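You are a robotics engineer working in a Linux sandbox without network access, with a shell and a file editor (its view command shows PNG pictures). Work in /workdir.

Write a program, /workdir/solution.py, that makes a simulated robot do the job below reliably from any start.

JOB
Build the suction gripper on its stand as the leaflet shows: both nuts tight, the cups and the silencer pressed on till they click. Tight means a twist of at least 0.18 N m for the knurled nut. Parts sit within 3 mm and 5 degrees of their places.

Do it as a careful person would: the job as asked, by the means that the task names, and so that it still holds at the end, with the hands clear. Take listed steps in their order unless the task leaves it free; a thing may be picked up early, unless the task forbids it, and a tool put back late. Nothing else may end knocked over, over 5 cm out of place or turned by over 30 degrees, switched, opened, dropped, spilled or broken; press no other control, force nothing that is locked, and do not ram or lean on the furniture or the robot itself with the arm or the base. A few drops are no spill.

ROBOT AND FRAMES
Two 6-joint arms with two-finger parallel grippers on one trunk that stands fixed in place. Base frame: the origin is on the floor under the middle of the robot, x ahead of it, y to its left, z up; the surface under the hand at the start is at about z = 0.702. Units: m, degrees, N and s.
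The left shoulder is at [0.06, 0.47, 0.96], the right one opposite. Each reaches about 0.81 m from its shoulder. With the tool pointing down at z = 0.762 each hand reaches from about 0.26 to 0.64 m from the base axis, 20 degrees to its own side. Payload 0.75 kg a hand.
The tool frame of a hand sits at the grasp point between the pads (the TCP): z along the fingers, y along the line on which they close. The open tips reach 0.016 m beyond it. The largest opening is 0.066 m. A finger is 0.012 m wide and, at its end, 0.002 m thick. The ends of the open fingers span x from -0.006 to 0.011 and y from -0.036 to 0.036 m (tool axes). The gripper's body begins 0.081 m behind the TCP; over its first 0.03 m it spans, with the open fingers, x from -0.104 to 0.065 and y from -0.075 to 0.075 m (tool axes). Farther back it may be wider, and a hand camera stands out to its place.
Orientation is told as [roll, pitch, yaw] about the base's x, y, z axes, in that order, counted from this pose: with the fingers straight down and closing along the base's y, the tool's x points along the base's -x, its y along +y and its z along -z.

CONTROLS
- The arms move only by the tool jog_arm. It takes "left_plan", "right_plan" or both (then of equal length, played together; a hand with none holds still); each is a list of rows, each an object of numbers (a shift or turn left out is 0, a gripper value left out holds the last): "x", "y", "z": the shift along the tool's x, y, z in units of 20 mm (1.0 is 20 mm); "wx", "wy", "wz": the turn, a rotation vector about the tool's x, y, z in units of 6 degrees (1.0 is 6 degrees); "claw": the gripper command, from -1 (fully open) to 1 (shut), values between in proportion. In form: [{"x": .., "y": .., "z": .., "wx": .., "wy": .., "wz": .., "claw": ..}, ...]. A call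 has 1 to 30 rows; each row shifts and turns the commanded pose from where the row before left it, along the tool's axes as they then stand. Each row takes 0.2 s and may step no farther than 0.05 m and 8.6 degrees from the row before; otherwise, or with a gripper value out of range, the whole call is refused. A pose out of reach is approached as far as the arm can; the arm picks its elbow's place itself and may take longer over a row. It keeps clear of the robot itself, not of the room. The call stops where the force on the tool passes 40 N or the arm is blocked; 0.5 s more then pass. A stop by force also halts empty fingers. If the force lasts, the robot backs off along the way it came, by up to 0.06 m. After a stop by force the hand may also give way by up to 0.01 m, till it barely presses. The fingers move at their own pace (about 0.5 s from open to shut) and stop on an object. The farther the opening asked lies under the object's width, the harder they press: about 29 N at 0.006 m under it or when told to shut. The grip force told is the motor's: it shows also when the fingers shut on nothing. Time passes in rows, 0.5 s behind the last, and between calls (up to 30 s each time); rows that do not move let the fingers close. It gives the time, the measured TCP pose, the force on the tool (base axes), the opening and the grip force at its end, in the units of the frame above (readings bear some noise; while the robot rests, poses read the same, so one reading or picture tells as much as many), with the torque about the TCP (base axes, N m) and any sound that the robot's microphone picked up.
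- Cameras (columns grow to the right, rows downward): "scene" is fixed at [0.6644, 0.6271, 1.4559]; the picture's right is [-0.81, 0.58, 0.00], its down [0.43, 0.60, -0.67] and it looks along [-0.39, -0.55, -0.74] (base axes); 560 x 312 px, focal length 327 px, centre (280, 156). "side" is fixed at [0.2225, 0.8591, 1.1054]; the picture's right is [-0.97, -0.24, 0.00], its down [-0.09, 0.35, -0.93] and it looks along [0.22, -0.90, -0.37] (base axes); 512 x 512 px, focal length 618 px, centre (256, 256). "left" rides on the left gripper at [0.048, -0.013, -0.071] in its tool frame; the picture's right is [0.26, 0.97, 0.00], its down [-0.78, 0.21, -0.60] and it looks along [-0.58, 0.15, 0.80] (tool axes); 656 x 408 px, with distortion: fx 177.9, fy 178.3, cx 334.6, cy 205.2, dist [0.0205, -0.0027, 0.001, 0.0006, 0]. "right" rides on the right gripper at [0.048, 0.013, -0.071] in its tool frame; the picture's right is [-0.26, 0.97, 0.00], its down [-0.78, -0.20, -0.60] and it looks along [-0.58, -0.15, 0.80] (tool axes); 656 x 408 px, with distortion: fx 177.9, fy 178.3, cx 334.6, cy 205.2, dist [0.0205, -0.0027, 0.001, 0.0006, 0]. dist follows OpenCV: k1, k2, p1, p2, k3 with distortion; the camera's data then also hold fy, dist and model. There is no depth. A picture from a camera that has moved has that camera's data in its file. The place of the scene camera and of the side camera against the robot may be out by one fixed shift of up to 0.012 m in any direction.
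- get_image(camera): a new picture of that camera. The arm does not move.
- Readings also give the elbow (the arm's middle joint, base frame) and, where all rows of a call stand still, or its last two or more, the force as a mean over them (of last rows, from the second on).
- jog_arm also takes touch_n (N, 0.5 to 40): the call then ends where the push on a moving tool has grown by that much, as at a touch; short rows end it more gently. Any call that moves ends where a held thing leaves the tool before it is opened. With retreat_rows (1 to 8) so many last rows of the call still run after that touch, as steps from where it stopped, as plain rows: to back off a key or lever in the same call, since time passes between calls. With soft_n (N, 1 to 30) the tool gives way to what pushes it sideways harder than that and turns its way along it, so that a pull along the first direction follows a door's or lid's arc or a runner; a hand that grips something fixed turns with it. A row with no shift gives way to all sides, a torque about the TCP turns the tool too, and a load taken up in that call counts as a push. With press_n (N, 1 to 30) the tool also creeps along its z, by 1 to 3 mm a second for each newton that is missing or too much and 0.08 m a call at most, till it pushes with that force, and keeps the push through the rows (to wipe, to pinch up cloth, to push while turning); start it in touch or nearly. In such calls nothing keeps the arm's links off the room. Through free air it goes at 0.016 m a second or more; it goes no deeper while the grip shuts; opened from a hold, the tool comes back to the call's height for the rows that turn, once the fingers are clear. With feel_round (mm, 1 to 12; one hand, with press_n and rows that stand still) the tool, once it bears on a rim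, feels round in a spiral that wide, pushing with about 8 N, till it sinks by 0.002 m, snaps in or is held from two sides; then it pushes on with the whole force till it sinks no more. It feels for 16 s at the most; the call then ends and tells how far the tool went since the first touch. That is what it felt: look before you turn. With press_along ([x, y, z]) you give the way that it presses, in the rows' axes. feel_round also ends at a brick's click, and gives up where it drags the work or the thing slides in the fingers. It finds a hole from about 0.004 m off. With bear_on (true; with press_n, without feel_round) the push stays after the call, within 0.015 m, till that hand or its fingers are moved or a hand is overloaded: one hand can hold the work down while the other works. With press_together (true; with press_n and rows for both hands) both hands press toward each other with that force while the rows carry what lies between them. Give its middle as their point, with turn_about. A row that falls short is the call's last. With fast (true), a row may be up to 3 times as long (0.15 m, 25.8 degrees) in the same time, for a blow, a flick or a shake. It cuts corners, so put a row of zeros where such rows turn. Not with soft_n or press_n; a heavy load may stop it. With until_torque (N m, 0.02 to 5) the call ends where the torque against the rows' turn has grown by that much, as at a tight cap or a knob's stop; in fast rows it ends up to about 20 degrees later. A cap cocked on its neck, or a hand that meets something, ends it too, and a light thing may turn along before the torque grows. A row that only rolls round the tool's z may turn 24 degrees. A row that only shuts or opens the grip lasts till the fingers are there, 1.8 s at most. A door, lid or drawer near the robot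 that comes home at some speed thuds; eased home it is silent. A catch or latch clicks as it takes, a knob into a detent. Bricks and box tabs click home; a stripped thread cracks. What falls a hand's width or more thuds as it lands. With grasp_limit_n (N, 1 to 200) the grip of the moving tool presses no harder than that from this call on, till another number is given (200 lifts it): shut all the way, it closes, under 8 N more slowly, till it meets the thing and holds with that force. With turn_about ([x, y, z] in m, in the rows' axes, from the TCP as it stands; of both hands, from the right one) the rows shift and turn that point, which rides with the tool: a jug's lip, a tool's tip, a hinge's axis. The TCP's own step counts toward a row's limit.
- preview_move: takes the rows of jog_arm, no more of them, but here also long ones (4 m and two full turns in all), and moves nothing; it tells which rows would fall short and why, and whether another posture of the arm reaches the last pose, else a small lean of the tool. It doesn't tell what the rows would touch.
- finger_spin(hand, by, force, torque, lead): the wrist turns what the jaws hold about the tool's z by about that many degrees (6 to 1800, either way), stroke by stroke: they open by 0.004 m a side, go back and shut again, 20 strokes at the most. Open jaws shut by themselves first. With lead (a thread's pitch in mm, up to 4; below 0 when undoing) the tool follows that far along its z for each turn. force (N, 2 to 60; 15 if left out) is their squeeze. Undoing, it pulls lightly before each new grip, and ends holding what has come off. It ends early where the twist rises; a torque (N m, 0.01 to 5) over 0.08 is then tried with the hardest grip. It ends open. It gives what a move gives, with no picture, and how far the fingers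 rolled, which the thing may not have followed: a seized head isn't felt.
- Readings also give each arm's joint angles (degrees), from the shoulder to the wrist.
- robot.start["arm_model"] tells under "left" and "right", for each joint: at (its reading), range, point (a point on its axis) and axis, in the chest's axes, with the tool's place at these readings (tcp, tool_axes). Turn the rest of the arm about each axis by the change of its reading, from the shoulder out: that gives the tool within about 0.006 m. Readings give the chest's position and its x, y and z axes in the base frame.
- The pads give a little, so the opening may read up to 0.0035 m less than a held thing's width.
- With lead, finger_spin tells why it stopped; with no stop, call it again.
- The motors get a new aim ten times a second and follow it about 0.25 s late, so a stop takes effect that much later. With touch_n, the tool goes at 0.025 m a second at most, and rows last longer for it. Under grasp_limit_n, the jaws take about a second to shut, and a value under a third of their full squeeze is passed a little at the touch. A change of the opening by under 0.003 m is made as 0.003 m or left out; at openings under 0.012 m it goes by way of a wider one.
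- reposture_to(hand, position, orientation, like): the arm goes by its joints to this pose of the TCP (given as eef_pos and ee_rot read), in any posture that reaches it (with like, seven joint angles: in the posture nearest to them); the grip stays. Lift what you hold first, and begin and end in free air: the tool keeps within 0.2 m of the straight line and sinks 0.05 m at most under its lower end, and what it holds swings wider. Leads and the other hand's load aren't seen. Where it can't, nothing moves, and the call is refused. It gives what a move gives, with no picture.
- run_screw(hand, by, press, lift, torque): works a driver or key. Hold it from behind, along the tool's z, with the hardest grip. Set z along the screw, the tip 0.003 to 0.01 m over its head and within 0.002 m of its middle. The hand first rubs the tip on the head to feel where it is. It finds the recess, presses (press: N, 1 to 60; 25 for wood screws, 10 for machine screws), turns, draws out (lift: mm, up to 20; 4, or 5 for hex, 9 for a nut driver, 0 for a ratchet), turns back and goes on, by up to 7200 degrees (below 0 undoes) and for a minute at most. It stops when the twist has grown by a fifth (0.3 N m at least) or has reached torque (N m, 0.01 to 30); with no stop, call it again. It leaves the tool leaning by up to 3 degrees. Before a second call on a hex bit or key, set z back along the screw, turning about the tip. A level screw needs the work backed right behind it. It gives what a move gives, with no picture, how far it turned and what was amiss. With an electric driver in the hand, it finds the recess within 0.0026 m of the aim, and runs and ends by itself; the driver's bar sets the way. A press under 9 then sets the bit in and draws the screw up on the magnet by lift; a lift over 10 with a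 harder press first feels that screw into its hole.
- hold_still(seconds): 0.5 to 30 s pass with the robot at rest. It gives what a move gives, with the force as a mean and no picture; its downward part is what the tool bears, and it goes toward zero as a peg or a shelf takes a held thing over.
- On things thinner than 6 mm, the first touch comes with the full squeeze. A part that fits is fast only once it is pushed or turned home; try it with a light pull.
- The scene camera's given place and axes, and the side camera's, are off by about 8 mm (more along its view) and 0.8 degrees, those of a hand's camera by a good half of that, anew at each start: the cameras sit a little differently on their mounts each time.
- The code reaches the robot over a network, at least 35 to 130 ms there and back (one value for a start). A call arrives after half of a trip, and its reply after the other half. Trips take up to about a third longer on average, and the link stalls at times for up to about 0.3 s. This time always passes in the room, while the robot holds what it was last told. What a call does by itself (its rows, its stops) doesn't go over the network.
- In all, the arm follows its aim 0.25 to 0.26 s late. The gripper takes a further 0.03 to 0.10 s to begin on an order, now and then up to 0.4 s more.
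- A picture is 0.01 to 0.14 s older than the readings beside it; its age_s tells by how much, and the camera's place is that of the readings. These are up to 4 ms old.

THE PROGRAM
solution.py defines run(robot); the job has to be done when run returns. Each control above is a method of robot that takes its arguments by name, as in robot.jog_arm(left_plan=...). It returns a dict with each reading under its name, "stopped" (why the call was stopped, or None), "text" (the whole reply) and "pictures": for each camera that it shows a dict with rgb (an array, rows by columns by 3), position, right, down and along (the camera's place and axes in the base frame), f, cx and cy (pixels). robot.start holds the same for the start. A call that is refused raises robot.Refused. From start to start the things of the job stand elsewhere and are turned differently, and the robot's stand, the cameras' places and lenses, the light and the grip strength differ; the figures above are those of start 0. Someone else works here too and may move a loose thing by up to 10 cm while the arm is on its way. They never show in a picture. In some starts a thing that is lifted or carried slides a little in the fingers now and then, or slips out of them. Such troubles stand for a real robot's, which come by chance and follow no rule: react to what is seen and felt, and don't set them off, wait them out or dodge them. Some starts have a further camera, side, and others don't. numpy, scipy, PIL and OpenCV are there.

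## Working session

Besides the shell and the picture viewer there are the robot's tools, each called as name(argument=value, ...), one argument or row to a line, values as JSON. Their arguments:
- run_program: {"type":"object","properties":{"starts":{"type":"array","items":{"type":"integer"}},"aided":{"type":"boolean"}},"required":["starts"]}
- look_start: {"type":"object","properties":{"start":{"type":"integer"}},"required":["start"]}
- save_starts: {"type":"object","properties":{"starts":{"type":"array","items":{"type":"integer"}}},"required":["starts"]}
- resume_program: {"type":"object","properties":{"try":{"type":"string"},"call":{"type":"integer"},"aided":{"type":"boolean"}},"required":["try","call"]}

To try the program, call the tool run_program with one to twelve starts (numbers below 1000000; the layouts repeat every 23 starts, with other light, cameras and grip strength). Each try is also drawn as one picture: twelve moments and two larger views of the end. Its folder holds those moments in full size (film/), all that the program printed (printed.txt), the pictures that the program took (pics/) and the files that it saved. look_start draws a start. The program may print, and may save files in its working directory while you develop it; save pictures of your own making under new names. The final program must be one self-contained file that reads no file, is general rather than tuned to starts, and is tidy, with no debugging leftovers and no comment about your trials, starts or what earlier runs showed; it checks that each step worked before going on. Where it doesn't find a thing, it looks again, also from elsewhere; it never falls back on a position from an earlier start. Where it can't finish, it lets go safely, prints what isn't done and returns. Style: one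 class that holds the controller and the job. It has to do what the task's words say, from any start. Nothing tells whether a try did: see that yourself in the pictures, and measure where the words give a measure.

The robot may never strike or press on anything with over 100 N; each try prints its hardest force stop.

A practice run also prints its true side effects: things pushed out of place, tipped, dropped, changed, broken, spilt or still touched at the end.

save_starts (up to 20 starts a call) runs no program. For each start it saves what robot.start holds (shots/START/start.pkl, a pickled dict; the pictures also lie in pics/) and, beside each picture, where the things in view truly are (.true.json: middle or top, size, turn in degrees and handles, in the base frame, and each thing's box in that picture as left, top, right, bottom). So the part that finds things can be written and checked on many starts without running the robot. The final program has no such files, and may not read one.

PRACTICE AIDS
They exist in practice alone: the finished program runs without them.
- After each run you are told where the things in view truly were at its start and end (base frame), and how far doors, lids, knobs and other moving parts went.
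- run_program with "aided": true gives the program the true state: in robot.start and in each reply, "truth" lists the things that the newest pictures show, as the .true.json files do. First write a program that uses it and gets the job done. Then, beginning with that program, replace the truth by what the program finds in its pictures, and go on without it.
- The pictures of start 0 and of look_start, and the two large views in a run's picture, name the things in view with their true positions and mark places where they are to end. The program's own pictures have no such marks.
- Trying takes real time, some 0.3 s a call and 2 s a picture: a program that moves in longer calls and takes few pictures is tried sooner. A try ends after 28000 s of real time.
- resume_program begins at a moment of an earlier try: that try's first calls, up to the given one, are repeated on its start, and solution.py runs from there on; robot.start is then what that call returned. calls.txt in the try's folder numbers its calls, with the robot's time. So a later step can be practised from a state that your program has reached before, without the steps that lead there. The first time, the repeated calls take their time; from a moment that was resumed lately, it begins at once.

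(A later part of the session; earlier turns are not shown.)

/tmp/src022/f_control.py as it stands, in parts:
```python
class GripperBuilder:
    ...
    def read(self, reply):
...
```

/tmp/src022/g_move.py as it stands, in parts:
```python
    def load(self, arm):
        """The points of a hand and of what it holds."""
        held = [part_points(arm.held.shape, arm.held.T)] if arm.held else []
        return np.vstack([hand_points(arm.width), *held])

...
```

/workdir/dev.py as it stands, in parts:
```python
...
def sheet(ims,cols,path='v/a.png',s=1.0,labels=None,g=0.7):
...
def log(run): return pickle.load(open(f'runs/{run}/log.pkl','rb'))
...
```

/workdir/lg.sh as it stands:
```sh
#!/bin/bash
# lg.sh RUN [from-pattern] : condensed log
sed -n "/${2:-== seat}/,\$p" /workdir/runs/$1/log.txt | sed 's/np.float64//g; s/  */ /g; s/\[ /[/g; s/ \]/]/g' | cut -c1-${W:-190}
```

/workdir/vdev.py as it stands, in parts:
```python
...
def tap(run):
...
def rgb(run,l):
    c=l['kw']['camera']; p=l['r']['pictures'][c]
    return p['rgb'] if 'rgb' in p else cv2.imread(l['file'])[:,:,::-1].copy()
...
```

run_program(
  starts=[26,28,33,35,37,38,39,40,41,42,43,44],
  aided=false,
)

```text
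start 26: the program ran to its end; ended at 1464 s after 923 calls; force stops 0; side effects: none; picture: runs/022_start26/film.png
truly, at the start (base frame, m): gripper manifold middle [0.456, 0.22, 0.729], turned -4.0 degrees; keeper plate middle [0.489, -0.216, 0.72], turned 2.0 degrees; suction stem middle [0.356, 0.367, 0.745], turned -96.0 degrees; suction stem middle [0.351, 0.319, 0.745], turned -96.0 degrees; suction stem middle [0.406, 0.362, 0.745], turned -96.0 degrees; suction stem middle [0.401, 0.314, 0.745], turned -96.0 degrees; suction stem middle [0.456, 0.357, 0.745], turned -96.0 degrees; suction stem middle [0.451, 0.309, 0.745], turned -96.0 degrees; spacer middle [0.506, 0.351, 0.733], turned -96.0 degrees; spacer middle [0.501, 0.304, 0.733], turned -96.0 degrees; green suction cup middle [0.357, -0.009, 0.713], turned 157.0 degrees; green suction cup middle [0.551, -0.16, 0.718], turned -65.0 degrees; red suction cup middle [0.394, -0.082, 0.718], turned 19.0 degrees; red suction cup middle [0.316, -0.087, 0.718], turned 50.0 degrees; orange suction cup middle [0.441, -0.105, 0.716], turned 170.0 degrees; orange suction cup middle [0.52, -0.059, 0.722], turned 60.0 degrees
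truly, at the end (base frame, m): gripper manifold middle [0.505, 0.0, 0.759], turned -91.0 degrees; keeper plate middle [0.505, 0.02, 0.772], turned 89.0 degrees; suction stem middle [0.488, 0.02, 0.773], turned 152.0 degrees; suction stem middle [0.487, -0.03, 0.773], turned 134.0 degrees; suction stem middle [0.523, 0.069, 0.773], turned 121.0 degrees; suction stem middle [0.522, 0.019, 0.773], turned 171.0 degrees; suction stem middle [0.489, 0.07, 0.773], turned 163.0 degrees; suction stem middle [0.522, -0.03, 0.773], turned -165.0 degrees; spacer middle [0.504, -0.07, 0.761], turned -38.0 degrees; spacer middle [0.506, 0.109, 0.761], turned 171.0 degrees; green suction cup middle [0.357, -0.009, 0.713], turned 157.0 degrees; green suction cup middle [0.551, -0.16, 0.718], turned -65.0 degrees; red suction cup middle [0.394, -0.082, 0.718], turned 19.0 degrees; red suction cup middle [0.316, -0.087, 0.718], turned 50.0 degrees; orange suction cup middle [0.441, -0.105, 0.716], turned 170.0 degrees; orange suction cup middle [0.357, -0.136, 0.712], turned -168.0 degrees
left [10, 11, 12, 13, 14, 15, 16, 17, 18] t 1464
calls 923 real 2747 cpu 101

start 28: the program ran to its end; ended at 2289 s after 1592 calls; force stops 0; side effects: none; picture: runs/022_start28/film.png
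truly, at the start (base frame, m): gripper manifold middle [0.536, 0.433, 0.729], turned 1.0 degrees; keeper plate middle [0.483, -0.303, 0.72], turned -1.0 degrees; suction stem middle [0.489, 0.258, 0.745], turned -87.0 degrees; suction stem middle [0.492, 0.21, 0.745], turned -87.0 degrees; suction stem middle [0.539, 0.261, 0.745], turned -87.0 degrees; suction stem middle [0.542, 0.213, 0.745], turned -87.0 degrees; suction stem middle [0.589, 0.264, 0.745], turned -87.0 degrees; suction stem middle [0.592, 0.216, 0.745], turned -87.0 degrees; spacer middle [0.639, 0.267, 0.733], turned -87.0 degrees; spacer middle [0.642, 0.219, 0.733], turned -87.0 degrees; green suction cup middle [0.384, -0.161, 0.713], turned -66.0 degrees; green suction cup middle [0.391, -0.132, 0.713], turned 48.0 degrees; red suction cup middle [0.383, -0.414, 0.718], turned -82.0 degrees; red suction cup middle [0.493, -0.152, 0.718], turned -24.0 degrees; orange suction cup middle [0.487, -0.098, 0.712], turned -102.0 degrees; orange suction cup middle [0.583, -0.103, 0.722], turned -48.0 degrees
truly, at the end (base frame, m): gripper manifold middle [0.555, -0.05, 0.759], turned -90.0 degrees; keeper plate middle [0.555, -0.03, 0.772], turned 90.0 degrees; suction stem middle [0.572, 0.019, 0.773], turned -48.0 degrees; suction stem middle [0.572, -0.081, 0.773], turned -133.0 degrees; suction stem middle [0.572, -0.03, 0.773], turned -46.0 degrees; suction stem middle [0.538, 0.02, 0.773], turned -94.0 degrees; suction stem middle [0.538, -0.03, 0.773], turned -51.0 degrees; suction stem middle [0.538, -0.08, 0.773], turned -105.0 degrees; spacer middle [0.555, -0.12, 0.761], turned -136.0 degrees; spacer middle [0.555, 0.059, 0.761], turned -114.0 degrees; green suction cup middle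 [0.538, 0.02, 0.816], turned 175.0 degrees; green suction cup middle [0.572, 0.019, 0.816], turned -168.0 degrees; red suction cup middle [0.572, -0.03, 0.816], turned 32.0 degrees; red suction cup middle [0.538, -0.03, 0.816], turned 8.0 degrees; orange suction cup middle [0.538, -0.08, 0.816], turned -141.0 degrees; orange suction cup middle [0.572, -0.081, 0.816], turned -164.0 degrees
left [] t 2289
calls 1592 real 4450 cpu 130

start 33: the program ran to its end; ended at 1881 s after 1212 calls; force stops 0; side effects: none; picture: runs/022_start33/film.png
truly, at the start (base frame, m): gripper manifold middle [0.401, 0.123, 0.729], turned 19.0 degrees; keeper plate middle [0.462, -0.333, 0.72], turned -3.0 degrees; suction stem middle [0.327, 0.295, 0.745], turned -86.0 degrees; suction stem middle [0.331, 0.247, 0.745], turned -86.0 degrees; suction stem middle [0.377, 0.299, 0.745], turned -86.0 degrees; suction stem middle [0.381, 0.251, 0.745], turned -86.0 degrees; suction stem middle [0.427, 0.303, 0.745], turned -86.0 degrees; suction stem middle [0.431, 0.255, 0.745], turned -86.0 degrees; spacer middle [0.477, 0.307, 0.733], turned -86.0 degrees; spacer middle [0.48, 0.259, 0.733], turned -86.0 degrees; green suction cup middle [0.252, -0.274, 0.713], turned 163.0 degrees; green suction cup middle [0.304, -0.454, 0.72], turned -180.0 degrees; red suction cup middle [0.469, -0.148, 0.728], turned -92.0 degrees; red suction cup middle [0.268, -0.358, 0.718], turned 33.0 degrees; orange suction cup middle [0.266, -0.189, 0.712], turned 165.0 degrees; orange suction cup middle [0.427, -0.164, 0.722], turned -19.0 degrees
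truly, at the end (base frame, m): gripper manifold middle [0.455, -0.1, 0.759], turned -90.0 degrees; keeper plate middle [0.455, -0.079, 0.772], turned 90.0 degrees; suction stem middle [0.438, -0.08, 0.773], turned -21.0 degrees; suction stem middle [0.439, -0.13, 0.773], turned 168.0 degrees; suction stem middle [0.472, -0.13, 0.773], turned -62.0 degrees; suction stem middle [0.438, -0.03, 0.773], turned 3.0 degrees; suction stem middle [0.471, -0.03, 0.773], turned -32.0 degrees; suction stem middle [0.472, -0.08, 0.773], turned -14.0 degrees; spacer middle [0.456, -0.17, 0.761], turned -38.0 degrees; spacer middle [0.454, 0.01, 0.761], turned -40.0 degrees; green suction cup middle [0.471, -0.03, 0.816], turned 156.0 degrees; green suction cup middle [0.438, -0.03, 0.816], turned 155.0 degrees; red suction cup middle [0.472, -0.08, 0.816], turned 0.0 degrees; red suction cup middle [0.438, -0.08, 0.816], turned -110.0 degrees; orange suction cup middle [0.472, -0.13, 0.816], turned -107.0 degrees; orange suction cup middle [0.439, -0.13, 0.816], turned 178.0 degrees
left [] t 1881
calls 1212 real 3429 cpu 113

start 35: the program ran to its end; ended at 2773 s after 1686 calls; force stops 0; side effects: none; picture: runs/022_start35/film.png
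truly, at the start (base frame, m): gripper manifold middle [0.333, 0.105, 0.729], turned 110.0 degrees; keeper plate middle [0.44, -0.272, 0.72], turned 0.0 degrees; suction stem middle [0.3, 0.324, 0.745], turned -84.0 degrees; suction stem middle [0.304, 0.276, 0.745], turned -84.0 degrees; suction stem middle [0.349, 0.329, 0.745], turned -84.0 degrees; suction stem middle [0.354, 0.281, 0.745], turned -84.0 degrees; suction stem middle [0.399, 0.334, 0.745], turned -84.0 degrees; suction stem middle [0.404, 0.286, 0.745], turned -84.0 degrees; spacer middle [0.449, 0.339, 0.733], turned -84.0 degrees; spacer middle [0.454, 0.291, 0.733], turned -84.0 degrees; green suction cup middle [0.325, -0.185, 0.713], turned -108.0 degrees; green suction cup middle [0.287, -0.329, 0.713], turned -133.0 degrees; red suction cup middle [0.547, -0.137, 0.723], turned 168.0 degrees; red suction cup middle [0.271, -0.393, 0.718], turned 19.0 degrees; orange suction cup middle [0.412, -0.422, 0.728], turned -165.0 degrees; orange suction cup middle [0.479, -0.235, 0.712], turned -77.0 degrees
truly, at the end (base frame, m): gripper manifold middle [0.455, -0.05, 0.759], turned -89.0 degrees; keeper plate middle [0.455, -0.03, 0.772], turned 90.0 degrees; suction stem middle [0.438, -0.03, 0.773], turned 15.0 degrees; suction stem middle [0.439, -0.081, 0.773], turned -12.0 degrees; suction stem middle [0.472, -0.08, 0.773], turned -44.0 degrees; suction stem middle [0.438, 0.02, 0.773], turned 165.0 degrees; suction stem middle [0.472, -0.03, 0.773], turned 136.0 degrees; suction stem middle [0.471, 0.02, 0.773], turned 166.0 degrees; spacer middle [0.454, 0.06, 0.761], turned -8.0 degrees; spacer middle [0.456, -0.12, 0.761], turned -53.0 degrees; green suction cup middle [0.438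, 0.02, 0.816], turned -62.0 degrees; green suction cup middle [0.471, 0.02, 0.816], turned -175.0 degrees; red suction cup middle [0.438, -0.03, 0.816], turned -65.0 degrees; red suction cup middle [0.472, -0.03, 0.816], turned 143.0 degrees; orange suction cup middle [0.472, -0.08, 0.816], turned 177.0 degrees; orange suction cup middle [0.439, -0.081, 0.816], turned -12.0 degrees
left [] t 2772
calls 1686 real 4741 cpu 193

start 37: the program ran to its end; ended at 3037 s after 1553 calls; force stops 0; side effects: sg nut1 is still touched; picture: runs/022_start37/film.png
truly, at the start (base frame, m): gripper manifold middle [0.476, 0.033, 0.729], turned -4.0 degrees; keeper plate middle [0.424, -0.43, 0.72], turned 2.0 degrees; suction stem middle [0.362, 0.18, 0.745], turned -84.0 degrees; suction stem middle [0.368, 0.132, 0.745], turned -84.0 degrees; suction stem middle [0.412, 0.185, 0.745], turned -84.0 degrees; suction stem middle [0.417, 0.137, 0.745], turned -84.0 degrees; suction stem middle [0.462, 0.19, 0.745], turned -84.0 degrees; suction stem middle [0.467, 0.143, 0.745], turned -84.0 degrees; spacer middle [0.512, 0.196, 0.733], turned -84.0 degrees; spacer middle [0.517, 0.148, 0.733], turned -84.0 degrees; green suction cup middle [0.297, -0.321, 0.713], turned 175.0 degrees; green suction cup middle [0.379, -0.347, 0.713], turned 69.0 degrees; red suction cup middle [0.389, -0.281, 0.718], turned 126.0 degrees; red suction cup middle [0.483, -0.256, 0.728], turned 6.0 degrees; orange suction cup middle [0.496, -0.508, 0.728], turned 73.0 degrees; orange suction cup middle [0.506, -0.367, 0.712], turned -72.0 degrees
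truly, at the end (base frame, m): gripper manifold middle [0.505, -0.2, 0.759], turned -89.0 degrees; keeper plate middle [0.505, -0.18, 0.772], turned -90.0 degrees; suction stem middle [0.523, -0.23, 0.773], turned -166.0 degrees; suction stem middle [0.521, -0.129, 0.773], turned -126.0 degrees; suction stem middle [0.487, -0.13, 0.773], turned 47.0 degrees; suction stem middle [0.522, -0.18, 0.773], turned -135.0 degrees; suction stem middle [0.488, -0.18, 0.773], turned -103.0 degrees; suction stem middle [0.488, -0.23, 0.773], turned 77.0 degrees; spacer middle [0.504, -0.089, 0.761], turned -47.0 degrees; spacer middle [0.507, -0.269, 0.761], turned -95.0 degrees; green suction cup middle [0.297, -0.321, 0.713], turned 175.0 degrees; green suction cup middle [0.379, -0.347, 0.713], turned 69.0 degrees; red suction cup middle [0.389, -0.281, 0.718], turned 126.0 degrees; red suction cup middle [0.374, -0.178, 0.718], turned 141.0 degrees; orange suction cup middle [0.475, -0.53, 0.728], turned 159.0 degrees; orange suction cup middle [0.506, -0.367, 0.712], turned -72.0 degrees
 raise Overtime()
                                   ^^^^^^^^^^^^^^^^
<run_path>.Overtime

calls 1553 real 5413 cpu 151

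start 38: the program ran to its end; ended at 1887 s after 1209 calls; force stops 0; side effects: none; picture: runs/022_start38/film.png
truly, at the start (base frame, m): gripper manifold middle [0.344, 0.107, 0.729], turned 97.0 degrees; keeper plate middle [0.418, -0.171, 0.72], turned 3.0 degrees; suction stem middle [0.331, 0.382, 0.745], turned -93.0 degrees; suction stem middle [0.329, 0.334, 0.745], turned -93.0 degrees; suction stem middle [0.381, 0.379, 0.745], turned -93.0 degrees; suction stem middle [0.379, 0.331, 0.745], turned -93.0 degrees; suction stem middle [0.431, 0.377, 0.745], turned -93.0 degrees; suction stem middle [0.429, 0.329, 0.745], turned -93.0 degrees; spacer middle [0.481, 0.375, 0.733], turned -93.0 degrees; spacer middle [0.479, 0.327, 0.733], turned -93.0 degrees; green suction cup middle [0.343, -0.053, 0.713], turned 93.0 degrees; green suction cup middle [0.416, -0.397, 0.713], turned -119.0 degrees; red suction cup middle [0.263, -0.001, 0.718], turned 108.0 degrees; red suction cup middle [0.26, -0.11, 0.718], turned 98.0 degrees; orange suction cup middle [0.273, -0.183, 0.712], turned 150.0 degrees; orange suction cup middle [0.417, -0.109, 0.712], turned -87.0 degrees
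truly, at the end (base frame, m): gripper manifold middle [0.455, 0.05, 0.759], turned -90.0 degrees; keeper plate middle [0.454, 0.07, 0.772], turned 90.0 degrees; suction stem middle [0.438, 0.02, 0.773], turned 18.0 degrees; suction stem middle [0.438, 0.07, 0.773], turned 176.0 degrees; suction stem middle [0.472, 0.02, 0.773], turned 105.0 degrees; suction stem middle [0.437, 0.12, 0.773], turned -167.0 degrees; suction stem middle [0.472, 0.12, 0.773], turned -50.0 degrees; suction stem middle [0.472, 0.07, 0.773], turned -35.0 degrees; spacer middle [0.454, 0.16, 0.761], turned 139.0 degrees; spacer middle [0.456, -0.02, 0.761], turned 20.0 degrees; green suction cup middle [0.437, 0.12, 0.816], turned -90.0 degrees; green suction cup middle [0.472, 0.12, 0.816], turned -139.0 degrees; red suction cup middle [0.438, 0.07, 0.816], turned -71.0 degrees; red suction cup middle [0.472, 0.07, 0.816], turned -33.0 degrees; orange suction cup middle [0.438, 0.02, 0.816], turned -157.0 degrees; orange suction cup middle [0.472, 0.02, 0.816], turned 33.0 degrees
left [] t 1886
calls 1209 real 3466 cpu 107

start 39: the program ran to its end; ended at 2133 s after 1358 calls; force stops 2, the hardest at 49 N; side effects: none; picture: runs/022_start39/film.png
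truly, at the start (base frame, m): gripper manifold middle [0.47, 0.203, 0.729], turned 1.0 degrees; keeper plate middle [0.49, -0.222, 0.72], turned 0.0 degrees; suction stem middle [0.416, 0.352, 0.745], turned -93.0 degrees; suction stem middle [0.414, 0.304, 0.745], turned -93.0 degrees; suction stem middle [0.466, 0.349, 0.745], turned -93.0 degrees; suction stem middle [0.463, 0.301, 0.745], turned -93.0 degrees; suction stem middle [0.516, 0.346, 0.745], turned -93.0 degrees; suction stem middle [0.513, 0.298, 0.745], turned -93.0 degrees; spacer middle [0.566, 0.343, 0.733], turned -93.0 degrees; spacer middle [0.563, 0.295, 0.733], turned -93.0 degrees; green suction cup middle [0.333, -0.331, 0.713], turned -176.0 degrees; green suction cup middle [0.5, -0.076, 0.723], turned 50.0 degrees; red suction cup middle [0.308, -0.112, 0.718], turned -107.0 degrees; red suction cup middle [0.45, -0.14, 0.718], turned -116.0 degrees; orange suction cup middle [0.585, -0.057, 0.718], turned 3.0 degrees; orange suction cup middle [0.365, -0.096, 0.712], turned -111.0 degrees
truly, at the end (base frame, m): gripper manifold middle [0.505, 0.0, 0.759], turned -90.0 degrees; keeper plate middle [0.505, 0.02, 0.772], turned 90.0 degrees; suction stem middle [0.522, 0.07, 0.773], turned 147.0 degrees; suction stem middle [0.522, 0.019, 0.773], turned 166.0 degrees; suction stem middle [0.522, -0.03, 0.773], turned -48.0 degrees; suction stem middle [0.488, 0.07, 0.773], turned 174.0 degrees; suction stem middle [0.488, 0.02, 0.773], turned -47.0 degrees; suction stem middle [0.488, -0.031, 0.773], turned 166.0 degrees; spacer middle [0.505, 0.11, 0.761], turned -148.0 degrees; spacer middle [0.506, -0.07, 0.761], turned -154.0 degrees; green suction cup middle [0.488, 0.07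, 0.816], turned 21.0 degrees; green suction cup middle [0.522, 0.07, 0.816], turned -173.0 degrees; red suction cup middle [0.522, 0.019, 0.816], turned 160.0 degrees; red suction cup middle [0.488, 0.02, 0.816], turned -178.0 degrees; orange suction cup middle [0.522, -0.03, 0.816], turned 64.0 degrees; orange suction cup middle [0.488, -0.031, 0.816], turned -109.0 degrees
left [] t 2133
calls 1358 real 4044 cpu 122

start 40: the program ran to its end; ended at 1843 s after 1241 calls; force stops 0; side effects: none; picture: runs/022_start40/film.png
truly, at the start (base frame, m): gripper manifold middle [0.438, 0.297, 0.729], turned -8.0 degrees; keeper plate middle [0.508, -0.127, 0.72], turned 0.0 degrees; suction stem middle [0.357, 0.453, 0.745], turned -94.0 degrees; suction stem middle [0.354, 0.405, 0.745], turned -94.0 degrees; suction stem middle [0.407, 0.45, 0.745], turned -94.0 degrees; suction stem middle [0.404, 0.402, 0.745], turned -94.0 degrees; suction stem middle [0.457, 0.446, 0.745], turned -94.0 degrees; suction stem middle [0.454, 0.399, 0.745], turned -94.0 degrees; spacer middle [0.507, 0.443, 0.733], turned -94.0 degrees; spacer middle [0.504, 0.395, 0.733], turned -94.0 degrees; green suction cup middle [0.387, 0.056, 0.713], turned 114.0 degrees; green suction cup middle [0.356, -0.24, 0.713], turned -158.0 degrees; red suction cup middle [0.305, -0.143, 0.718], turned -125.0 degrees; red suction cup middle [0.483, -0.047, 0.718], turned -130.0 degrees; orange suction cup middle [0.515, -0.208, 0.734], turned -90.0 degrees; orange suction cup middle [0.427, -0.221, 0.728], turned -173.0 degrees
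truly, at the end (base frame, m): gripper manifold middle [0.505, 0.1, 0.759], turned -91.0 degrees; keeper plate middle [0.505, 0.12, 0.772], turned 89.0 degrees; suction stem middle [0.487, 0.07, 0.773], turned 134.0 degrees; suction stem middle [0.488, 0.119, 0.773], turned 166.0 degrees; suction stem middle [0.521, 0.07, 0.773], turned 104.0 degrees; suction stem middle [0.489, 0.17, 0.773], turned 45.0 degrees; suction stem middle [0.522, 0.119, 0.773], turned 106.0 degrees; suction stem middle [0.522, 0.169, 0.773], turned 14.0 degrees; spacer middle [0.506, 0.21, 0.761], turned 128.0 degrees; spacer middle [0.504, 0.03, 0.761], turned 143.0 degrees; green suction cup middle [0.522, 0.169, 0.816], turned -175.0 degrees; green suction cup middle [0.489, 0.17, 0.816], turned -84.0 degrees; red suction cup middle [0.522, 0.119, 0.816], turned -19.0 degrees; red suction cup middle [0.488, 0.119, 0.816], turned -173.0 degrees; orange suction cup middle [0.521, 0.07, 0.816], turned -124.0 degrees; orange suction cup middle [0.487, 0.07, 0.816], turned -93.0 degrees
left [] t 1843
calls 1241 real 3614 cpu 117

start 41: the program ran to its end; ended at 2391 s after 1552 calls; force stops 2, the hardest at 42 N; side effects: none; picture: runs/022_start41/film.png
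truly, at the start (base frame, m): gripper manifold middle [0.37, 0.09, 0.729], turned -177.0 degrees; keeper plate middle [0.431, -0.331, 0.72], turned 2.0 degrees; suction stem middle [0.349, 0.228, 0.745], turned -76.0 degrees; suction stem middle [0.36, 0.182, 0.745], turned -76.0 degrees; suction stem middle [0.397, 0.24, 0.745], turned -76.0 degrees; suction stem middle [0.409, 0.194, 0.745], turned -76.0 degrees; suction stem middle [0.446, 0.252, 0.745], turned -76.0 degrees; suction stem middle [0.457, 0.206, 0.745], turned -76.0 degrees; spacer middle [0.495, 0.264, 0.733], turned -76.0 degrees; spacer middle [0.506, 0.217, 0.733], turned -76.0 degrees; green suction cup middle [0.419, -0.281, 0.713], turned -143.0 degrees; green suction cup middle [0.275, -0.213, 0.713], turned 62.0 degrees; red suction cup middle [0.387, -0.103, 0.718], turned -92.0 degrees; red suction cup middle [0.257, -0.34, 0.718], turned -153.0 degrees; orange suction cup middle [0.349, -0.205, 0.712], turned -114.0 degrees; orange suction cup middle [0.245, -0.206, 0.712], turned 173.0 degrees
truly, at the end (base frame, m): gripper manifold middle [0.455, -0.1, 0.759], turned -90.0 degrees; keeper plate middle [0.455, -0.08, 0.772], turned -90.0 degrees; suction stem middle [0.438, -0.03, 0.773], turned -168.0 degrees; suction stem middle [0.472, -0.03, 0.773], turned -152.0 degrees; suction stem middle [0.438, -0.13, 0.773], turned -174.0 degrees; suction stem middle [0.472, -0.13, 0.773], turned -150.0 degrees; suction stem middle [0.471, -0.08, 0.773], turned -16.0 degrees; suction stem middle [0.438, -0.08, 0.773], turned -166.0 degrees; spacer middle [0.455, 0.01, 0.761], turned -161.0 degrees; spacer middle [0.455, -0.17, 0.761], turned -47.0 degrees; green suction cup middle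 [0.438, -0.03, 0.816], turned -75.0 degrees; green suction cup middle [0.472, -0.03, 0.816], turned 141.0 degrees; red suction cup middle [0.471, -0.08, 0.816], turned -50.0 degrees; red suction cup middle [0.438, -0.08, 0.816], turned 36.0 degrees; orange suction cup middle [0.472, -0.13, 0.816], turned -167.0 degrees; orange suction cup middle [0.438, -0.13, 0.816], turned -119.0 degrees
left [] t 2391
calls 1552 real 4452 cpu 145

start 42: the program ran to its end; ended at 2011 s after 1338 calls; force stops 0; side effects: none; picture: runs/022_start42/film.png
truly, at the start (base frame, m): gripper manifold middle [0.388, 0.268, 0.729], turned 6.0 degrees; keeper plate middle [0.435, -0.176, 0.72], turned 0.0 degrees; suction stem middle [0.289, 0.417, 0.745], turned -84.0 degrees; suction stem middle [0.294, 0.369, 0.745], turned -84.0 degrees; suction stem middle [0.339, 0.421, 0.745], turned -84.0 degrees; suction stem middle [0.344, 0.374, 0.745], turned -84.0 degrees; suction stem middle [0.389, 0.426, 0.745], turned -84.0 degrees; suction stem middle [0.393, 0.378, 0.745], turned -84.0 degrees; spacer middle [0.438, 0.431, 0.733], turned -84.0 degrees; spacer middle [0.443, 0.383, 0.733], turned -84.0 degrees; green suction cup middle [0.427, -0.119, 0.713], turned -88.0 degrees; green suction cup middle [0.472, -0.089, 0.717], turned -128.0 degrees; red suction cup middle [0.501, -0.275, 0.734], turned 161.0 degrees; red suction cup middle [0.316, -0.011, 0.718], turned 126.0 degrees; orange suction cup middle [0.336, 0.051, 0.712], turned -114.0 degrees; orange suction cup middle [0.365, -0.029, 0.712], turned 131.0 degrees
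truly, at the end (base frame, m): gripper manifold middle [0.455, 0.05, 0.759], turned -89.0 degrees; keeper plate middle [0.454, 0.07, 0.772], turned 91.0 degrees; suction stem middle [0.438, 0.02, 0.773], turned 170.0 degrees; suction stem middle [0.438, 0.07, 0.773], turned 167.0 degrees; suction stem middle [0.437, 0.12, 0.773], turned 46.0 degrees; suction stem middle [0.473, 0.021, 0.773], turned 136.0 degrees; suction stem middle [0.472, 0.071, 0.773], turned -15.0 degrees; suction stem middle [0.472, 0.12, 0.773], turned 116.0 degrees; spacer middle [0.454, 0.16, 0.761], turned -21.0 degrees; spacer middle [0.456, -0.02, 0.761], turned -22.0 degrees; green suction cup middle [0.472, 0.12, 0.816], turned -162.0 degrees; green suction cup middle [0.437, 0.12, 0.816], turned -80.0 degrees; red suction cup middle [0.438, 0.07, 0.816], turned 105.0 degrees; red suction cup middle [0.472, 0.071, 0.816], turned 174.0 degrees; orange suction cup middle [0.473, 0.021, 0.816], turned -168.0 degrees; orange suction cup middle [0.438, 0.02, 0.816], turned -179.0 degrees
left [] t 2011
calls 1338 real 3757 cpu 115

start 43: the program ran to its end; ended at 2024 s after 1369 calls; force stops 0; side effects: none; picture: runs/022_start43/film.png
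truly, at the start (base frame, m): gripper manifold middle [0.438, 0.188, 0.729], turned -180.0 degrees; keeper plate middle [0.492, -0.225, 0.72], turned -2.0 degrees; suction stem middle [0.385, 0.326, 0.745], turned -92.0 degrees; suction stem middle [0.383, 0.278, 0.745], turned -92.0 degrees; suction stem middle [0.435, 0.324, 0.745], turned -92.0 degrees; suction stem middle [0.433, 0.276, 0.745], turned -92.0 degrees; suction stem middle [0.485, 0.322, 0.745], turned -92.0 degrees; suction stem middle [0.483, 0.274, 0.745], turned -92.0 degrees; spacer middle [0.535, 0.32, 0.733], turned -92.0 degrees; spacer middle [0.533, 0.272, 0.733], turned -92.0 degrees; green suction cup middle [0.338, -0.027, 0.713], turned -66.0 degrees; green suction cup middle [0.441, -0.359, 0.729], turned 121.0 degrees; red suction cup middle [0.318, -0.263, 0.718], turned 0.0 degrees; red suction cup middle [0.521, -0.27, 0.718], turned -86.0 degrees; orange suction cup middle [0.336, -0.188, 0.712], turned -106.0 degrees; orange suction cup middle [0.307, -0.356, 0.712], turned 150.0 degrees
truly, at the end (base frame, m): gripper manifold middle [0.505, 0.0, 0.759], turned -90.0 degrees; keeper plate middle [0.504, 0.02, 0.772], turned 90.0 degrees; suction stem middle [0.522, 0.07, 0.773], turned 134.0 degrees; suction stem middle [0.522, -0.03, 0.773], turned -166.0 degrees; suction stem middle [0.522, 0.02, 0.773], turned -9.0 degrees; suction stem middle [0.488, 0.07, 0.773], turned 164.0 degrees; suction stem middle [0.488, 0.02, 0.773], turned -175.0 degrees; suction stem middle [0.488, -0.03, 0.773], turned -163.0 degrees; spacer middle [0.505, 0.11, 0.761], turned -101.0 degrees; spacer middle [0.505, -0.07, 0.761], turned 115.0 degrees; green suction cup middle [0.488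, 0.07, 0.816], turned -162.0 degrees; green suction cup middle [0.522, 0.07, 0.816], turned -161.0 degrees; red suction cup middle [0.522, 0.02, 0.816], turned 68.0 degrees; red suction cup middle [0.488, 0.02, 0.816], turned 73.0 degrees; orange suction cup middle [0.488, -0.03, 0.816], turned -155.0 degrees; orange suction cup middle [0.522, -0.03, 0.816], turned -111.0 degrees
left [] t 2024
calls 1369 real 3769 cpu 127

start 44: the program ran to its end; ended at 2331 s after 1322 calls; force stops 0; side effects: none; picture: runs/022_start44/film.png
truly, at the start (base frame, m): gripper manifold middle [0.323, 0.209, 0.729], turned -5.0 degrees; keeper plate middle [0.395, -0.23, 0.72], turned -3.0 degrees; suction stem middle [0.288, 0.366, 0.745], turned -73.0 degrees; suction stem middle [0.302, 0.32, 0.745], turned -73.0 degrees; suction stem middle [0.336, 0.38, 0.745], turned -73.0 degrees; suction stem middle [0.35, 0.334, 0.745], turned -73.0 degrees; suction stem middle [0.384, 0.395, 0.745], turned -73.0 degrees; suction stem middle [0.398, 0.349, 0.745], turned -73.0 degrees; spacer middle [0.432, 0.409, 0.733], turned -73.0 degrees; spacer middle [0.446, 0.363, 0.733], turned -73.0 degrees; green suction cup middle [0.21, 0.001, 0.713], turned 150.0 degrees; green suction cup middle [0.262, -0.349, 0.718], turned 156.0 degrees; red suction cup middle [0.35, -0.088, 0.719], turned -95.0 degrees; red suction cup middle [0.212, -0.374, 0.718], turned -163.0 degrees; orange suction cup middle [0.362, -0.146, 0.716], turned -93.0 degrees; orange suction cup middle [0.268, -0.267, 0.712], turned -107.0 degrees
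truly, at the end (base frame, m): gripper manifold middle [0.405, 0.0, 0.759], turned -90.0 degrees; keeper plate middle [0.405, 0.019, 0.772], turned -89.0 degrees; suction stem middle [0.389, -0.031, 0.773], turned -164.0 degrees; suction stem middle [0.388, 0.019, 0.773], turned -164.0 degrees; suction stem middle [0.422, -0.03, 0.773], turned 136.0 degrees; suction stem middle [0.387, 0.069, 0.773], turned -165.0 degrees; suction stem middle [0.422, 0.02, 0.773], turned 136.0 degrees; suction stem middle [0.421, 0.07, 0.773], turned 172.0 degrees; spacer middle [0.406, -0.07, 0.761], turned 144.0 degrees; spacer middle [0.404, 0.11, 0.761], turned 121.0 degrees; green suction cup middle [0.429, 0.277, 0.713], turned -58.0 degrees; green suction cup middle [0.262, -0.349, 0.718], turned 156.0 degrees; red suction cup middle [0.35, -0.088, 0.719], turned -95.0 degrees; red suction cup middle [0.212, -0.374, 0.718], turned -163.0 degrees; orange suction cup middle [0.362, -0.146, 0.716], turned -93.0 degrees; orange suction cup middle [0.268, -0.267, 0.712], turned -107.0 degrees
left [10, 11, 12, 13, 14, 15, 16, 17, 18] t 2331
calls 1322 real 5068 cpu 127
```

```bash
cd /workdir
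F='hint\|closer\|manifold [01B]\|stand\|keeper [01B]\|^ #'; W=150 ./lg.sh 022_start26 'seat 10' | grep -v "$F" | head -24; echo; W=150 ./lg.sh 022_start26 'seat 10' | grep 'SETBACK\|route\|Stopped' | cut -c1-60 | uniq -c | tail -12
```

```text
== seat 10 nut call 525 t 772 cpu 91
 route nut [498.83 -318.63 713.51] 14.5 right skew 0 toll 0.0 beta 75 h 8 (array([372.2, 73. , 714.8]), array([0., 1., 0.]))
 nut 0.79/50 q0.45 [1.3 0.3 -5.8 6.2 -2.8 0.6]
 nut 0.78/38 q0.30 [-0.3 1.5 0.5 -6.3 1.9 -3.4]
 shut nut miss [0.42 0.67 0.1 -0.07 0.09 -0.04] w 23.8 28.9
 nut 0.97/31 q0.72 [0.2 -0.2 1.5 2.4 -1.3 0.7]
 route nut held 13.3 right skew 0 toll 0.0 beta 44 h 9 (array([372.18, 73. , 714.8]), array([0., 1., 0.]))
 nut 0.90/45 q0.48 [-0.6 -0. 1.5 -1.1 0. -0.3]
 nut 0.83/30 q0.30 [-0.3 0.5 0.1 -1.1 0. -0.3]
 put nut [0.95 0.16 -0.24 -0.62 -0.18 -0.27]
 nut 0.87/33 q0.43 [-2.6 -1.4 -4.5 3.1 0. 1.5]
 seek nut stage 0 [370.63 78.78 710.05]
 found nut [370.47 79.77 713.97] axis [0.01 1. 0.05] q 0.53
 route nut [370.47 79.77 713.97] 6.7 left skew 0 toll 0.0 beta -50 h 8 seat
 nut 0.91/107 q0.67 [0.7 -1.7 0.3 -4.1 0.1 -1.2]
 nut 0.84/99 q0.52 [-0.3 0.4 0. 1.4 -0.1 -0.1]
 shut nut miss [0.2 -0.37 -0.71 0.34 -0. -0.01] w 24.2 29.0
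 nut 0.90/95 q0.74 [-0.1 1.3 1.3 -1.3 0. 0.2]
 route nut held 6.2 left skew 0 toll 0.0 beta -38 h 6 seat
 nut 0.95/100 q0.88 [-0.1 0.1 -0.3 0.5 0.4 0.]
 nut 0.88/93 q0.70 [0.1 -0.1 0.3 -1.3 -0.6 0.]
 hover [-0.4 0.9 16.81 -1.05 -0.01 0.64] w 24.2
 landed [0.16 1.48 -1.87 -0.82 -0.52 0.5] slow [0.27 -0.96] [1.0, -2.1, 2.8]
 RUB nut 0 [-1.4 0.81 -7.59 -1.65 -0.45 0.16] [1.4, -1.8, 0.4]

      1  route nut [498.83 -318.63 713.51] 14.5 right skew 0 toll 0.
      1  route nut held 13.3 right skew 0 toll 0.0 beta 44 h 9 (arra
      1  route nut [370.47 79.77 713.97] 6.7 left skew 0 toll 0.0 be
      1  route nut held 6.2 left skew 0 toll 0.0 beta -38 h 6 seat
      1  SETBACK a part does not sit at its place [] 
     15  SETBACK the fingers missed a nut [] 
      1 Stopped: too many tries (the fingers missed a nut). Not done
```

```bash
cd /workdir; for r in 37 44; do W=130 ./lg.sh 022_start$r 'seat 10' | grep 'SETBACK\|route\|Stopped\|seek\|found\|GONE\|== \|window' | cut -c1-110 | uniq -c | head -22; echo; done
```

```text
      1 == seat 10 nut call 667 t 1037 cpu 126
      1  route nut [541.59 -331.02 717.39] 3.5 right skew 0 toll 0.0 beta 10 h 8 seat
      1  SETBACK a part has moved in the fingers [] 
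      1  route nut held 2.9 right skew 0 toll 0.0 beta 33 h 13 seat
      1  window right 194.99999999999997 0.0 0.1
      1  SETBACK the fingers missed a nut [] 
      1  window right 194.99999999999997 0.0 0.1
      1 == seat 11 nut call 844 t 1358 cpu 128
      1  route nut [324.94 -581.21 714.88] 6.6 right skew 0 toll 0.0 beta -50 h 8 seat
      1  route nut held 12.3 right skew 0 toll 0.0 beta -37 h 5 (array([414.98, -426.06, 714.8]), array([-0.5 , 0.87, 
      1  seek nut stage 0 [416.83 -417.66 715.47]
      1  found nut [416.6 -415.78 717.24] axis [-0.53 0.84 -0.1] q 0.53
      1  route nut [416.6 -415.78 717.24] 5.7 right skew 0 toll 0.0 beta -50 h 8 seat
      1  route nut held 4.6 right skew 0 toll 0.0 beta -37 h 7 seat
      1  SETBACK a part does not sit at its place [] 
      1  seek nut stage 0 [497.67 -276.76 762.]
      1  found nut [498.34 -280.15 787.18] axis [-0.02 -0.08 1.] q 0.67
      1  route nut [498.34 -280.15 787.18] 2.3 right skew 0 toll 0.0 beta 10 h 8 seat
      1  route nut held 1.2 right skew 0 toll 0.0 beta 10 h 8 seat
      1  SETBACK a part does not sit at its place [] 
      1  seek nut stage 0 [499.44 -275.03 762.]
      1  found nut [499.91 -274.28 785.48] axis [-0.01 0. 1.] q 0.68

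      1 == seat 10 nut call 480 t 677 cpu 95
      1  route nut [280.43 -311.69 711.92] 14.5 right skew 0 toll 0.0 beta 75 h 8 (array([278.33, 7. , 714.8]), array(
      1  route nut held 12.4 right skew 0 toll 0.0 beta 44 h 6 (array([278.34, 7. , 714.8]), array([-0., -1., 0.]))
      1  seek nut stage 0 [280.7 -2.9 713.07]
      1  found nut [281.13 -2.22 715.07] axis [0.01 1. 0.03] q 0.64
      1  route nut [281.13 -2.22 715.07] 6.9 left skew 0 toll 0.0 beta -45 h 8 seat
      1  route nut held 12.8 left skew 0 toll 0.0 beta -35 h 5 (array([281.79, 166.06, 714.8]), array([-0.5 , -0.87, 0
      1  seek nut stage 0 [280.64 157.75 714.59]
      1  found nut [285.32 152.61 714.67] axis [0.54 0.84 0.08] q 0.51
      1  route nut [285.32 152.61 714.67] 6.7 left skew 0 toll 0.0 beta -45 h 8 seat
      1  route nut held 4.4 left skew 0 toll 0.0 beta -35 h 7 seat
      1  SETBACK a part did not go in [] 
      1  route nut held 12.4 left skew 0 toll 0.0 beta -41 h 7 (array([384.26, 223.5 , 714.8]), array([-0.87, -0.5 , 0
      1  seek nut stage 0 [379.73 223.58 714.07]
      1  found nut [380.5 222.91 714.18] axis [0.86 0.5 -0.05] q 0.57
      1  route nut [380.5 222.91 714.18] 7.7 left skew 0 toll 0.0 beta -45 h 8 seat
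      1  route nut held 6.0 left skew 0 toll 0.0 beta -36 h 7 seat
      1  SETBACK a part did not go in [] 
      1  route nut held 8.3 left skew 0 toll 0.0 beta -39 h 7 seat
      1  SETBACK a part does not sit at its place [] 
      1  seek nut stage 0 [409.55 109.82 762.]
      1  found nut [407.97 108.41 785.16] axis [-0. -0.02 1.] q 0.76
```

```bash
cd /workdir; F='hint\|closer\|manifold [01B]\|stand\|keeper [01B]'; W=140 ./lg.sh 022_start26 'RUB nut' | grep -v "$F" | head -34; echo; W=140 ./lg.sh 022_start37 'seat 11' | grep -v "$F" | grep -A60 -m1 'hover' | grep -v '^ nut [01B]\|^ #' | head -30
```

```text
 RUB nut 0 [-1.4 0.81 -7.59 -1.65 -0.45 0.16] [1.4, -1.8, 0.4]
 #580 left [498.02 117. 788.]
 nut 0.89/95 q0.67 [0.1 0.1 -0.2 0.6 -0.1 0.]
 pushed [-1.23 -0.21 -8.04 -1.45 -0.64 -0.02] [-5.5, 5.4, 8.6] []
 HELD BACK [2.78 1.46 2.54 -0. -0.48 0.68] [-1.7, 0.7, -2.8]
 #585 left [496.24 114.31 802.44]
 nut 0.89/94 q0.77 [0.1 0.1 0.5 -0.4 -0.3 0.]
 hover [-3.13 -2.58 15.77 -0.52 0.13 -0.54] w 24.2
 landed [-0.67 -1.79 1.22 -0.94 -0.34 -0.32] slow [0.24 -0.97] [-6.2, 3.5, 12.9]
 RUB nut 1 [4.43 -3.44 0.93 -1.53 -0.47 0.18] [-5.7, 3.2, 14.2]
 #592 left [505.2 111.37 796.55]
 nut 0.87/92 q0.73 [-0. 0. 0.1 2.2 0.9 0.]
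 pushed [5.64 -5.28 0.75 0.17 0.15 0.44] [-4.4, 3.4, 8.4] []
 #597 left [497.88 117.63 802.22]
 nut 0.92/98 q0.83 [0.1 0.1 0.4 -0. 0. 0.]
 hover [-1.63 0.58 16.5 0.32 0.24 -0.01] w 24.2
 landed [-0.39 1.91 -4.39 -0.74 -0.07 0.3] slow [0.25 -0.97] [0.2, -3.0, 3.8]
 RUB nut 2 [-0.39 1.91 -4.39 -0.74 -0.07 0.3] [0.2, -3.0, 3.8]
 #603 left [498.51 117.39 787.71]
 nut 0.93/99 q0.75 [0.1 0. 0.1 -0.6 -0.5 -0.]
 pushed [-0.93 0.28 -7.14 -1.36 -0.63 -0.05] [-3.1, 2.8, 3.5] []
 #608 left [528.39 143.87 823.02]
 CHECK nut q 0.64 [0.29 -0.05 -5.52 0.04 -0.1 0.]
 #610 left [482.87 90.61 846.92]
 CHECK nut q 0.70 [0.17 -0.18 -5.61 0.69 -0.07 -0.]
 #612 left [485.64 120.02 846.28]
 CHECK nut q 0.63 [0.14 -0.36 -5.35 0.12 -1.45 0.01]
 SETBACK a part does not sit at its place [] 
 seek nut stage 0 [504.29 107.08 762.]
 #617 left [501.59 105.6 820.24]
 #619 left [500.77 116.22 824.19]
 #621 left [489.3 90.45 822.63]
 found nut [502.87 107. 783.22] axis [-0. -0. 1.] q 0.73
 #622 left [488.48 90.29 821.75]

 hover [-0.98 -0.73 16.49 -0.28 -0.18 0.07] w 24.6
 landed [-0.03 -0.89 -1.65 -0.65 0.02 -0.14] slow [-0.23 0.97] [-3.5, -1.0, 1.9]
 RUB nut 0 [1.48 -0.1 -5.32 -0.35 0.11 0.04] [-7.7, -4.0, 2.8]
 pushed [1.67 0.48 -8.07 0.91 0.17 -0.35] [-6.8, -2.5, 7.1] []
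 hover [-0.04 1.52 16.34 -0.69 -0.56 -0.17] w 24.6
 landed [0.58 -1.2 -1.77 -0. -0.34 -0.38] slow [-0.24 0.97] [-2.3, 0.9, 1.8]
 RUB nut 1 [-1.09 -1.24 -3.83 1.13 0.13 -0.47] [-1.2, 0.2, 1.2]
 pushed [-0.23 -0.63 -7.72 1.35 0.05 -0.57] [-5.0, -1.3, 2.7] []
 CHECK nut q 0.63 [-0.24 0.05 -5.92 -0.59 -0.19 -0.]
 CHECK nut q 0.63 [-0.19 0.08 -6.21 -0.69 -0.36 -0.]
 CHECK nut q 0.63 [-0.14 0.08 -6.13 -0.24 -0.48 0.01]
 SETBACK a part does not sit at its place [] 
 seek nut stage 0 [497.67 -276.76 762.]
 SHORT path 2
 SHORT path 3
 SHORT path 3
 found nut [498.34 -280.15 787.18] axis [-0.02 -0.08 1.] q 0.67
 route nut [498.34 -280.15 787.18] 2.3 right skew 0 toll 0.0 beta 10 h 8 seat
 shut nut miss [-0.95 0.4 0.26 -0.26 -0.38 0.13] w 24.0 27.4
 route nut held 1.2 right skew 0 toll 0.0 beta 10 h 8 seat
 hover [-1.04 0.5 17.41 0.04 0.28 -0.01] w 24.0
 landed [-1.53 -0.53 -0.55 0.09 0.02 -0.02] slow [0.42 0.91] [0.8, 1.8, 0.7]
 RUB nut 0 [0.42 -0.18 -5.26 0.07 -0.55 -0.66] [-2.4, 0.8, 1.8]
 pushed [0.52 0.07 -9.21 -0.16 -0.4 -0.53] [-1.9, -1.9, 3.8] []
 hover [-1.09 1.28 18.73 0.13 -0.12 0.14] w 24.0
 landed [-0.99 -1.07 -0.22 -0.57 0.26 0.16] slow [0.43 0.9] [-3.8, -1.6, 1.9]
```

```bash
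cd /workdir; F='hint\|closer\|manifold [01B]\|stand\|keeper [01B]'; W=170 ./lg.sh 022_start26 'found nut .502' | grep -v "$F" | sed -n '2,22p'; cat pics.py | head -12; python3 pics.py "[('022_start26',[608,610,612,617,619,621])],s=0.75,cols=3"
```

```text
 #622 left [488.48 90.29 821.75]
 CHECK nut q 0.64 [-0.14 -0.15 -0.1 0.18 -0.08 -0.]
 window left 195.0 0.0 0.2
 #625 left [507.4 112.57 822.73]
 stroke 195/195 h 0.6 w 24.2 24.2 {'until_torque': 0.14} [-1.28 0.28 -0.52] 0.09 [] []
 HELD BACK [2.55 -0.97 1.36 -0.45 -0.68 0.29] [3.6, -3.2, -1.6]
 stroke 194/195 h 0.0 w 24.6 24.6 {'until_torque': 0.14} [2.93 -0.4 0.32] 0.03 [] []
 #638 left [505.08 109.51 794.76]
 CHECK nut q 0.54 [-0.37 -0.16 0.99 -0.98 -0.13 0.]
 HELD BACK [-0.66 0.65 -3. 0.38 0.26 -0.18] [-5.1, 4.1, 1.2]
 stroke 194/195 h 0.5 w 24.2 24.2 {'until_torque': 0.14} [-1.95 0.18 1.89] 0.04 [] []
 stroke 194/195 h 0.0 w 24.6 24.6 {'until_torque': 0.14} [-0.86 -0.21 0.68] 0.05 [] []
 #655 left [505.6 108.3 794.08]
 CHECK nut q 0.50 [-0.26 -0.29 1.05 -1.34 -0.25 0.]
 stroke 194/195 h 0.5 w 24.2 24.2 {'until_torque': 0.14} [-1.54 0.82 1.89] 0.02 [] []
 stroke 194/195 h 0.0 w 24.6 24.6 {'until_torque': 0.14} [-0.45 -0.11 0.01] 0.03 [] []
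 #666 left [506.3 108.16 797.26]
 CHECK nut q 0.49 [-0.41 -0.19 0.94 -1.15 -0.09 0.]
 stroke 193/195 h 0.5 w 24.2 24.2 {'until_torque': 0.14} [-1.51 -0.55 -0.25] 0.1 [] []
 stroke 195/195 h 0.0 w 24.6 24.6 {'until_torque': 0.14} [0.46 -0.64 1.72] 0.07 [] []
 #676 left [506.63 107.06 799.01]
# pics.py "[('RUN',[calls]),...],crop=(x0,y0,x1,y1),s=,cols=" : sheet of the pictures at or after these calls
from vdev import *
def P(items,crop=(200,60,460,300),s=1.4,cols=4):
    ims=[];lab=[]
    for run,ns in items:
        G=[l for l in tap(run)[1] if l['name']=='get_image']
        for n in ns:
            l=G[n] if n<0 else next(l for l in G if l['n']>=n); ims.append(rgb(run,l)[crop[1]:crop[3],crop[0]:crop[2]]); lab.append(f"{run[-2:]} {l['n']}")
    sheet(ims,cols,s=s,labels=lab,g=.8)
eval('P('+sys.argv[1]+')')
```

View /workdir/v/a.png

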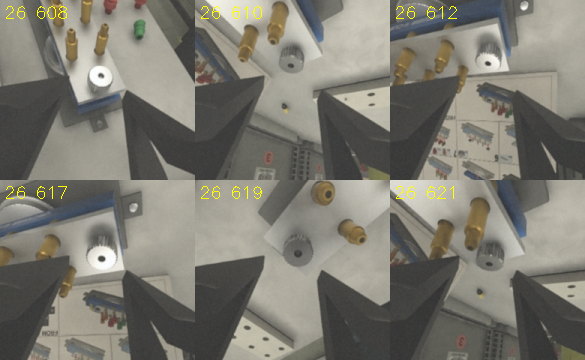

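```bash
cd /workdir; cat > /tmp/q4.py <<'E'
import sys; sys.path.insert(0,'/workdir')
from vdev import *
for run in sorted(os.listdir('/workdir/runs')):
    if run.startswith('021'):
        st,L=tap(run); seen={}
        for l in L:
            for t in l['r'].get('truth') or []:
                if 'nut' in t['name']:
                    c=t['centre']; key=(round(c[0]*50),round(c[1]*50),round(c[2]*250),round(t['tilt']/15)*15); seen.setdefault(key,[]).append(l['n'])
        print(run[9:],' '.join('[%d,%d,%d t%d #%d]'%(k[0]*20,k[1]*20,k[2]*4,k[3],v[0]) for k,v in seen.items() if len(v)>6)[:420])
E
python3 /tmp/q4.py; python3 - <<'E'
import json,glob
for n in range(23):
    T={}
    for f in glob.glob(f'/workdir/shots/{n}/pics/*.true.json'):
        d=json.load(open(f)); d=d if isinstance(d,list) else d.get('things',d)
        for t in d:
            if 'nut' in t['name']: T[tuple(t['centre'])]=t['tilt']
    print(n,list(T.values()),end=' ')
E
```

```text
0 
1 
11 [460,-180,720 t0 #66] [320,-200,708 t0 #179] [460,0,788 t0 #728] [460,0,784 t0 #780]
13 
2 
22 
4 
5 
6 
7 
8 
9 
0 [] 1 [] 2 [] 3 [] 4 [] 5 [] 6 [] 7 [] 8 [] 9 [] 10 [] 11 [] 12 [] 13 [] 14 [] 15 [] 16 [] 17 [] 18 [] 19 [] 20 [] 21 [] 22 [] 
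```

```bash
cd /workdir; cat > /tmp/q5.py <<'E'
import sys; sys.path.insert(0,'/workdir')
from vdev import *
import re
def nutpics(run,count=2,skip=0):
    # pictures just before a CHECK nut inside a stroke series
    L=open(f'/workdir/runs/{run}/log.txt').read().split('\n'); last=None; out=[]; inwin=False
    for l in L:
        m=re.match(r'\s+#(\d+) ',l)
        if m: last=int(m.group(1))
        if 'window' in l: inwin=True; out.append([])
        if '== seat' in l: inwin=False
        if inwin and 'CHECK nut' in l: out[-1].append(last)
    return out
ims=[];lab=[]
for run,k,j in (('022_start26',0,0),('022_start26',0,2),('022_start44',0,0),('022_start37',-1,0),('022_start37',0,-1),('022_start33',0,0),('022_start33',0,-1),('022_start33',1,-1),('022_start38',0,-1),('022_start40',1,-1)):
    P=[p for p in nutpics(run) if p]; n=P[k][j]; l=next(l for l in tap(run)[1] if l['n']==n); h=l['kw']['camera']
    x=340 if h=='left' else 328
    ims.append(rgb(run,l)[150:250,x-55:x+45]); lab.append(f'{run[-2:]} {k} {n}')
sheet(ims,5,s=2.6,labels=lab,g=.9)
E
python3 /tmp/q5.py
```

```text
(no output)
```

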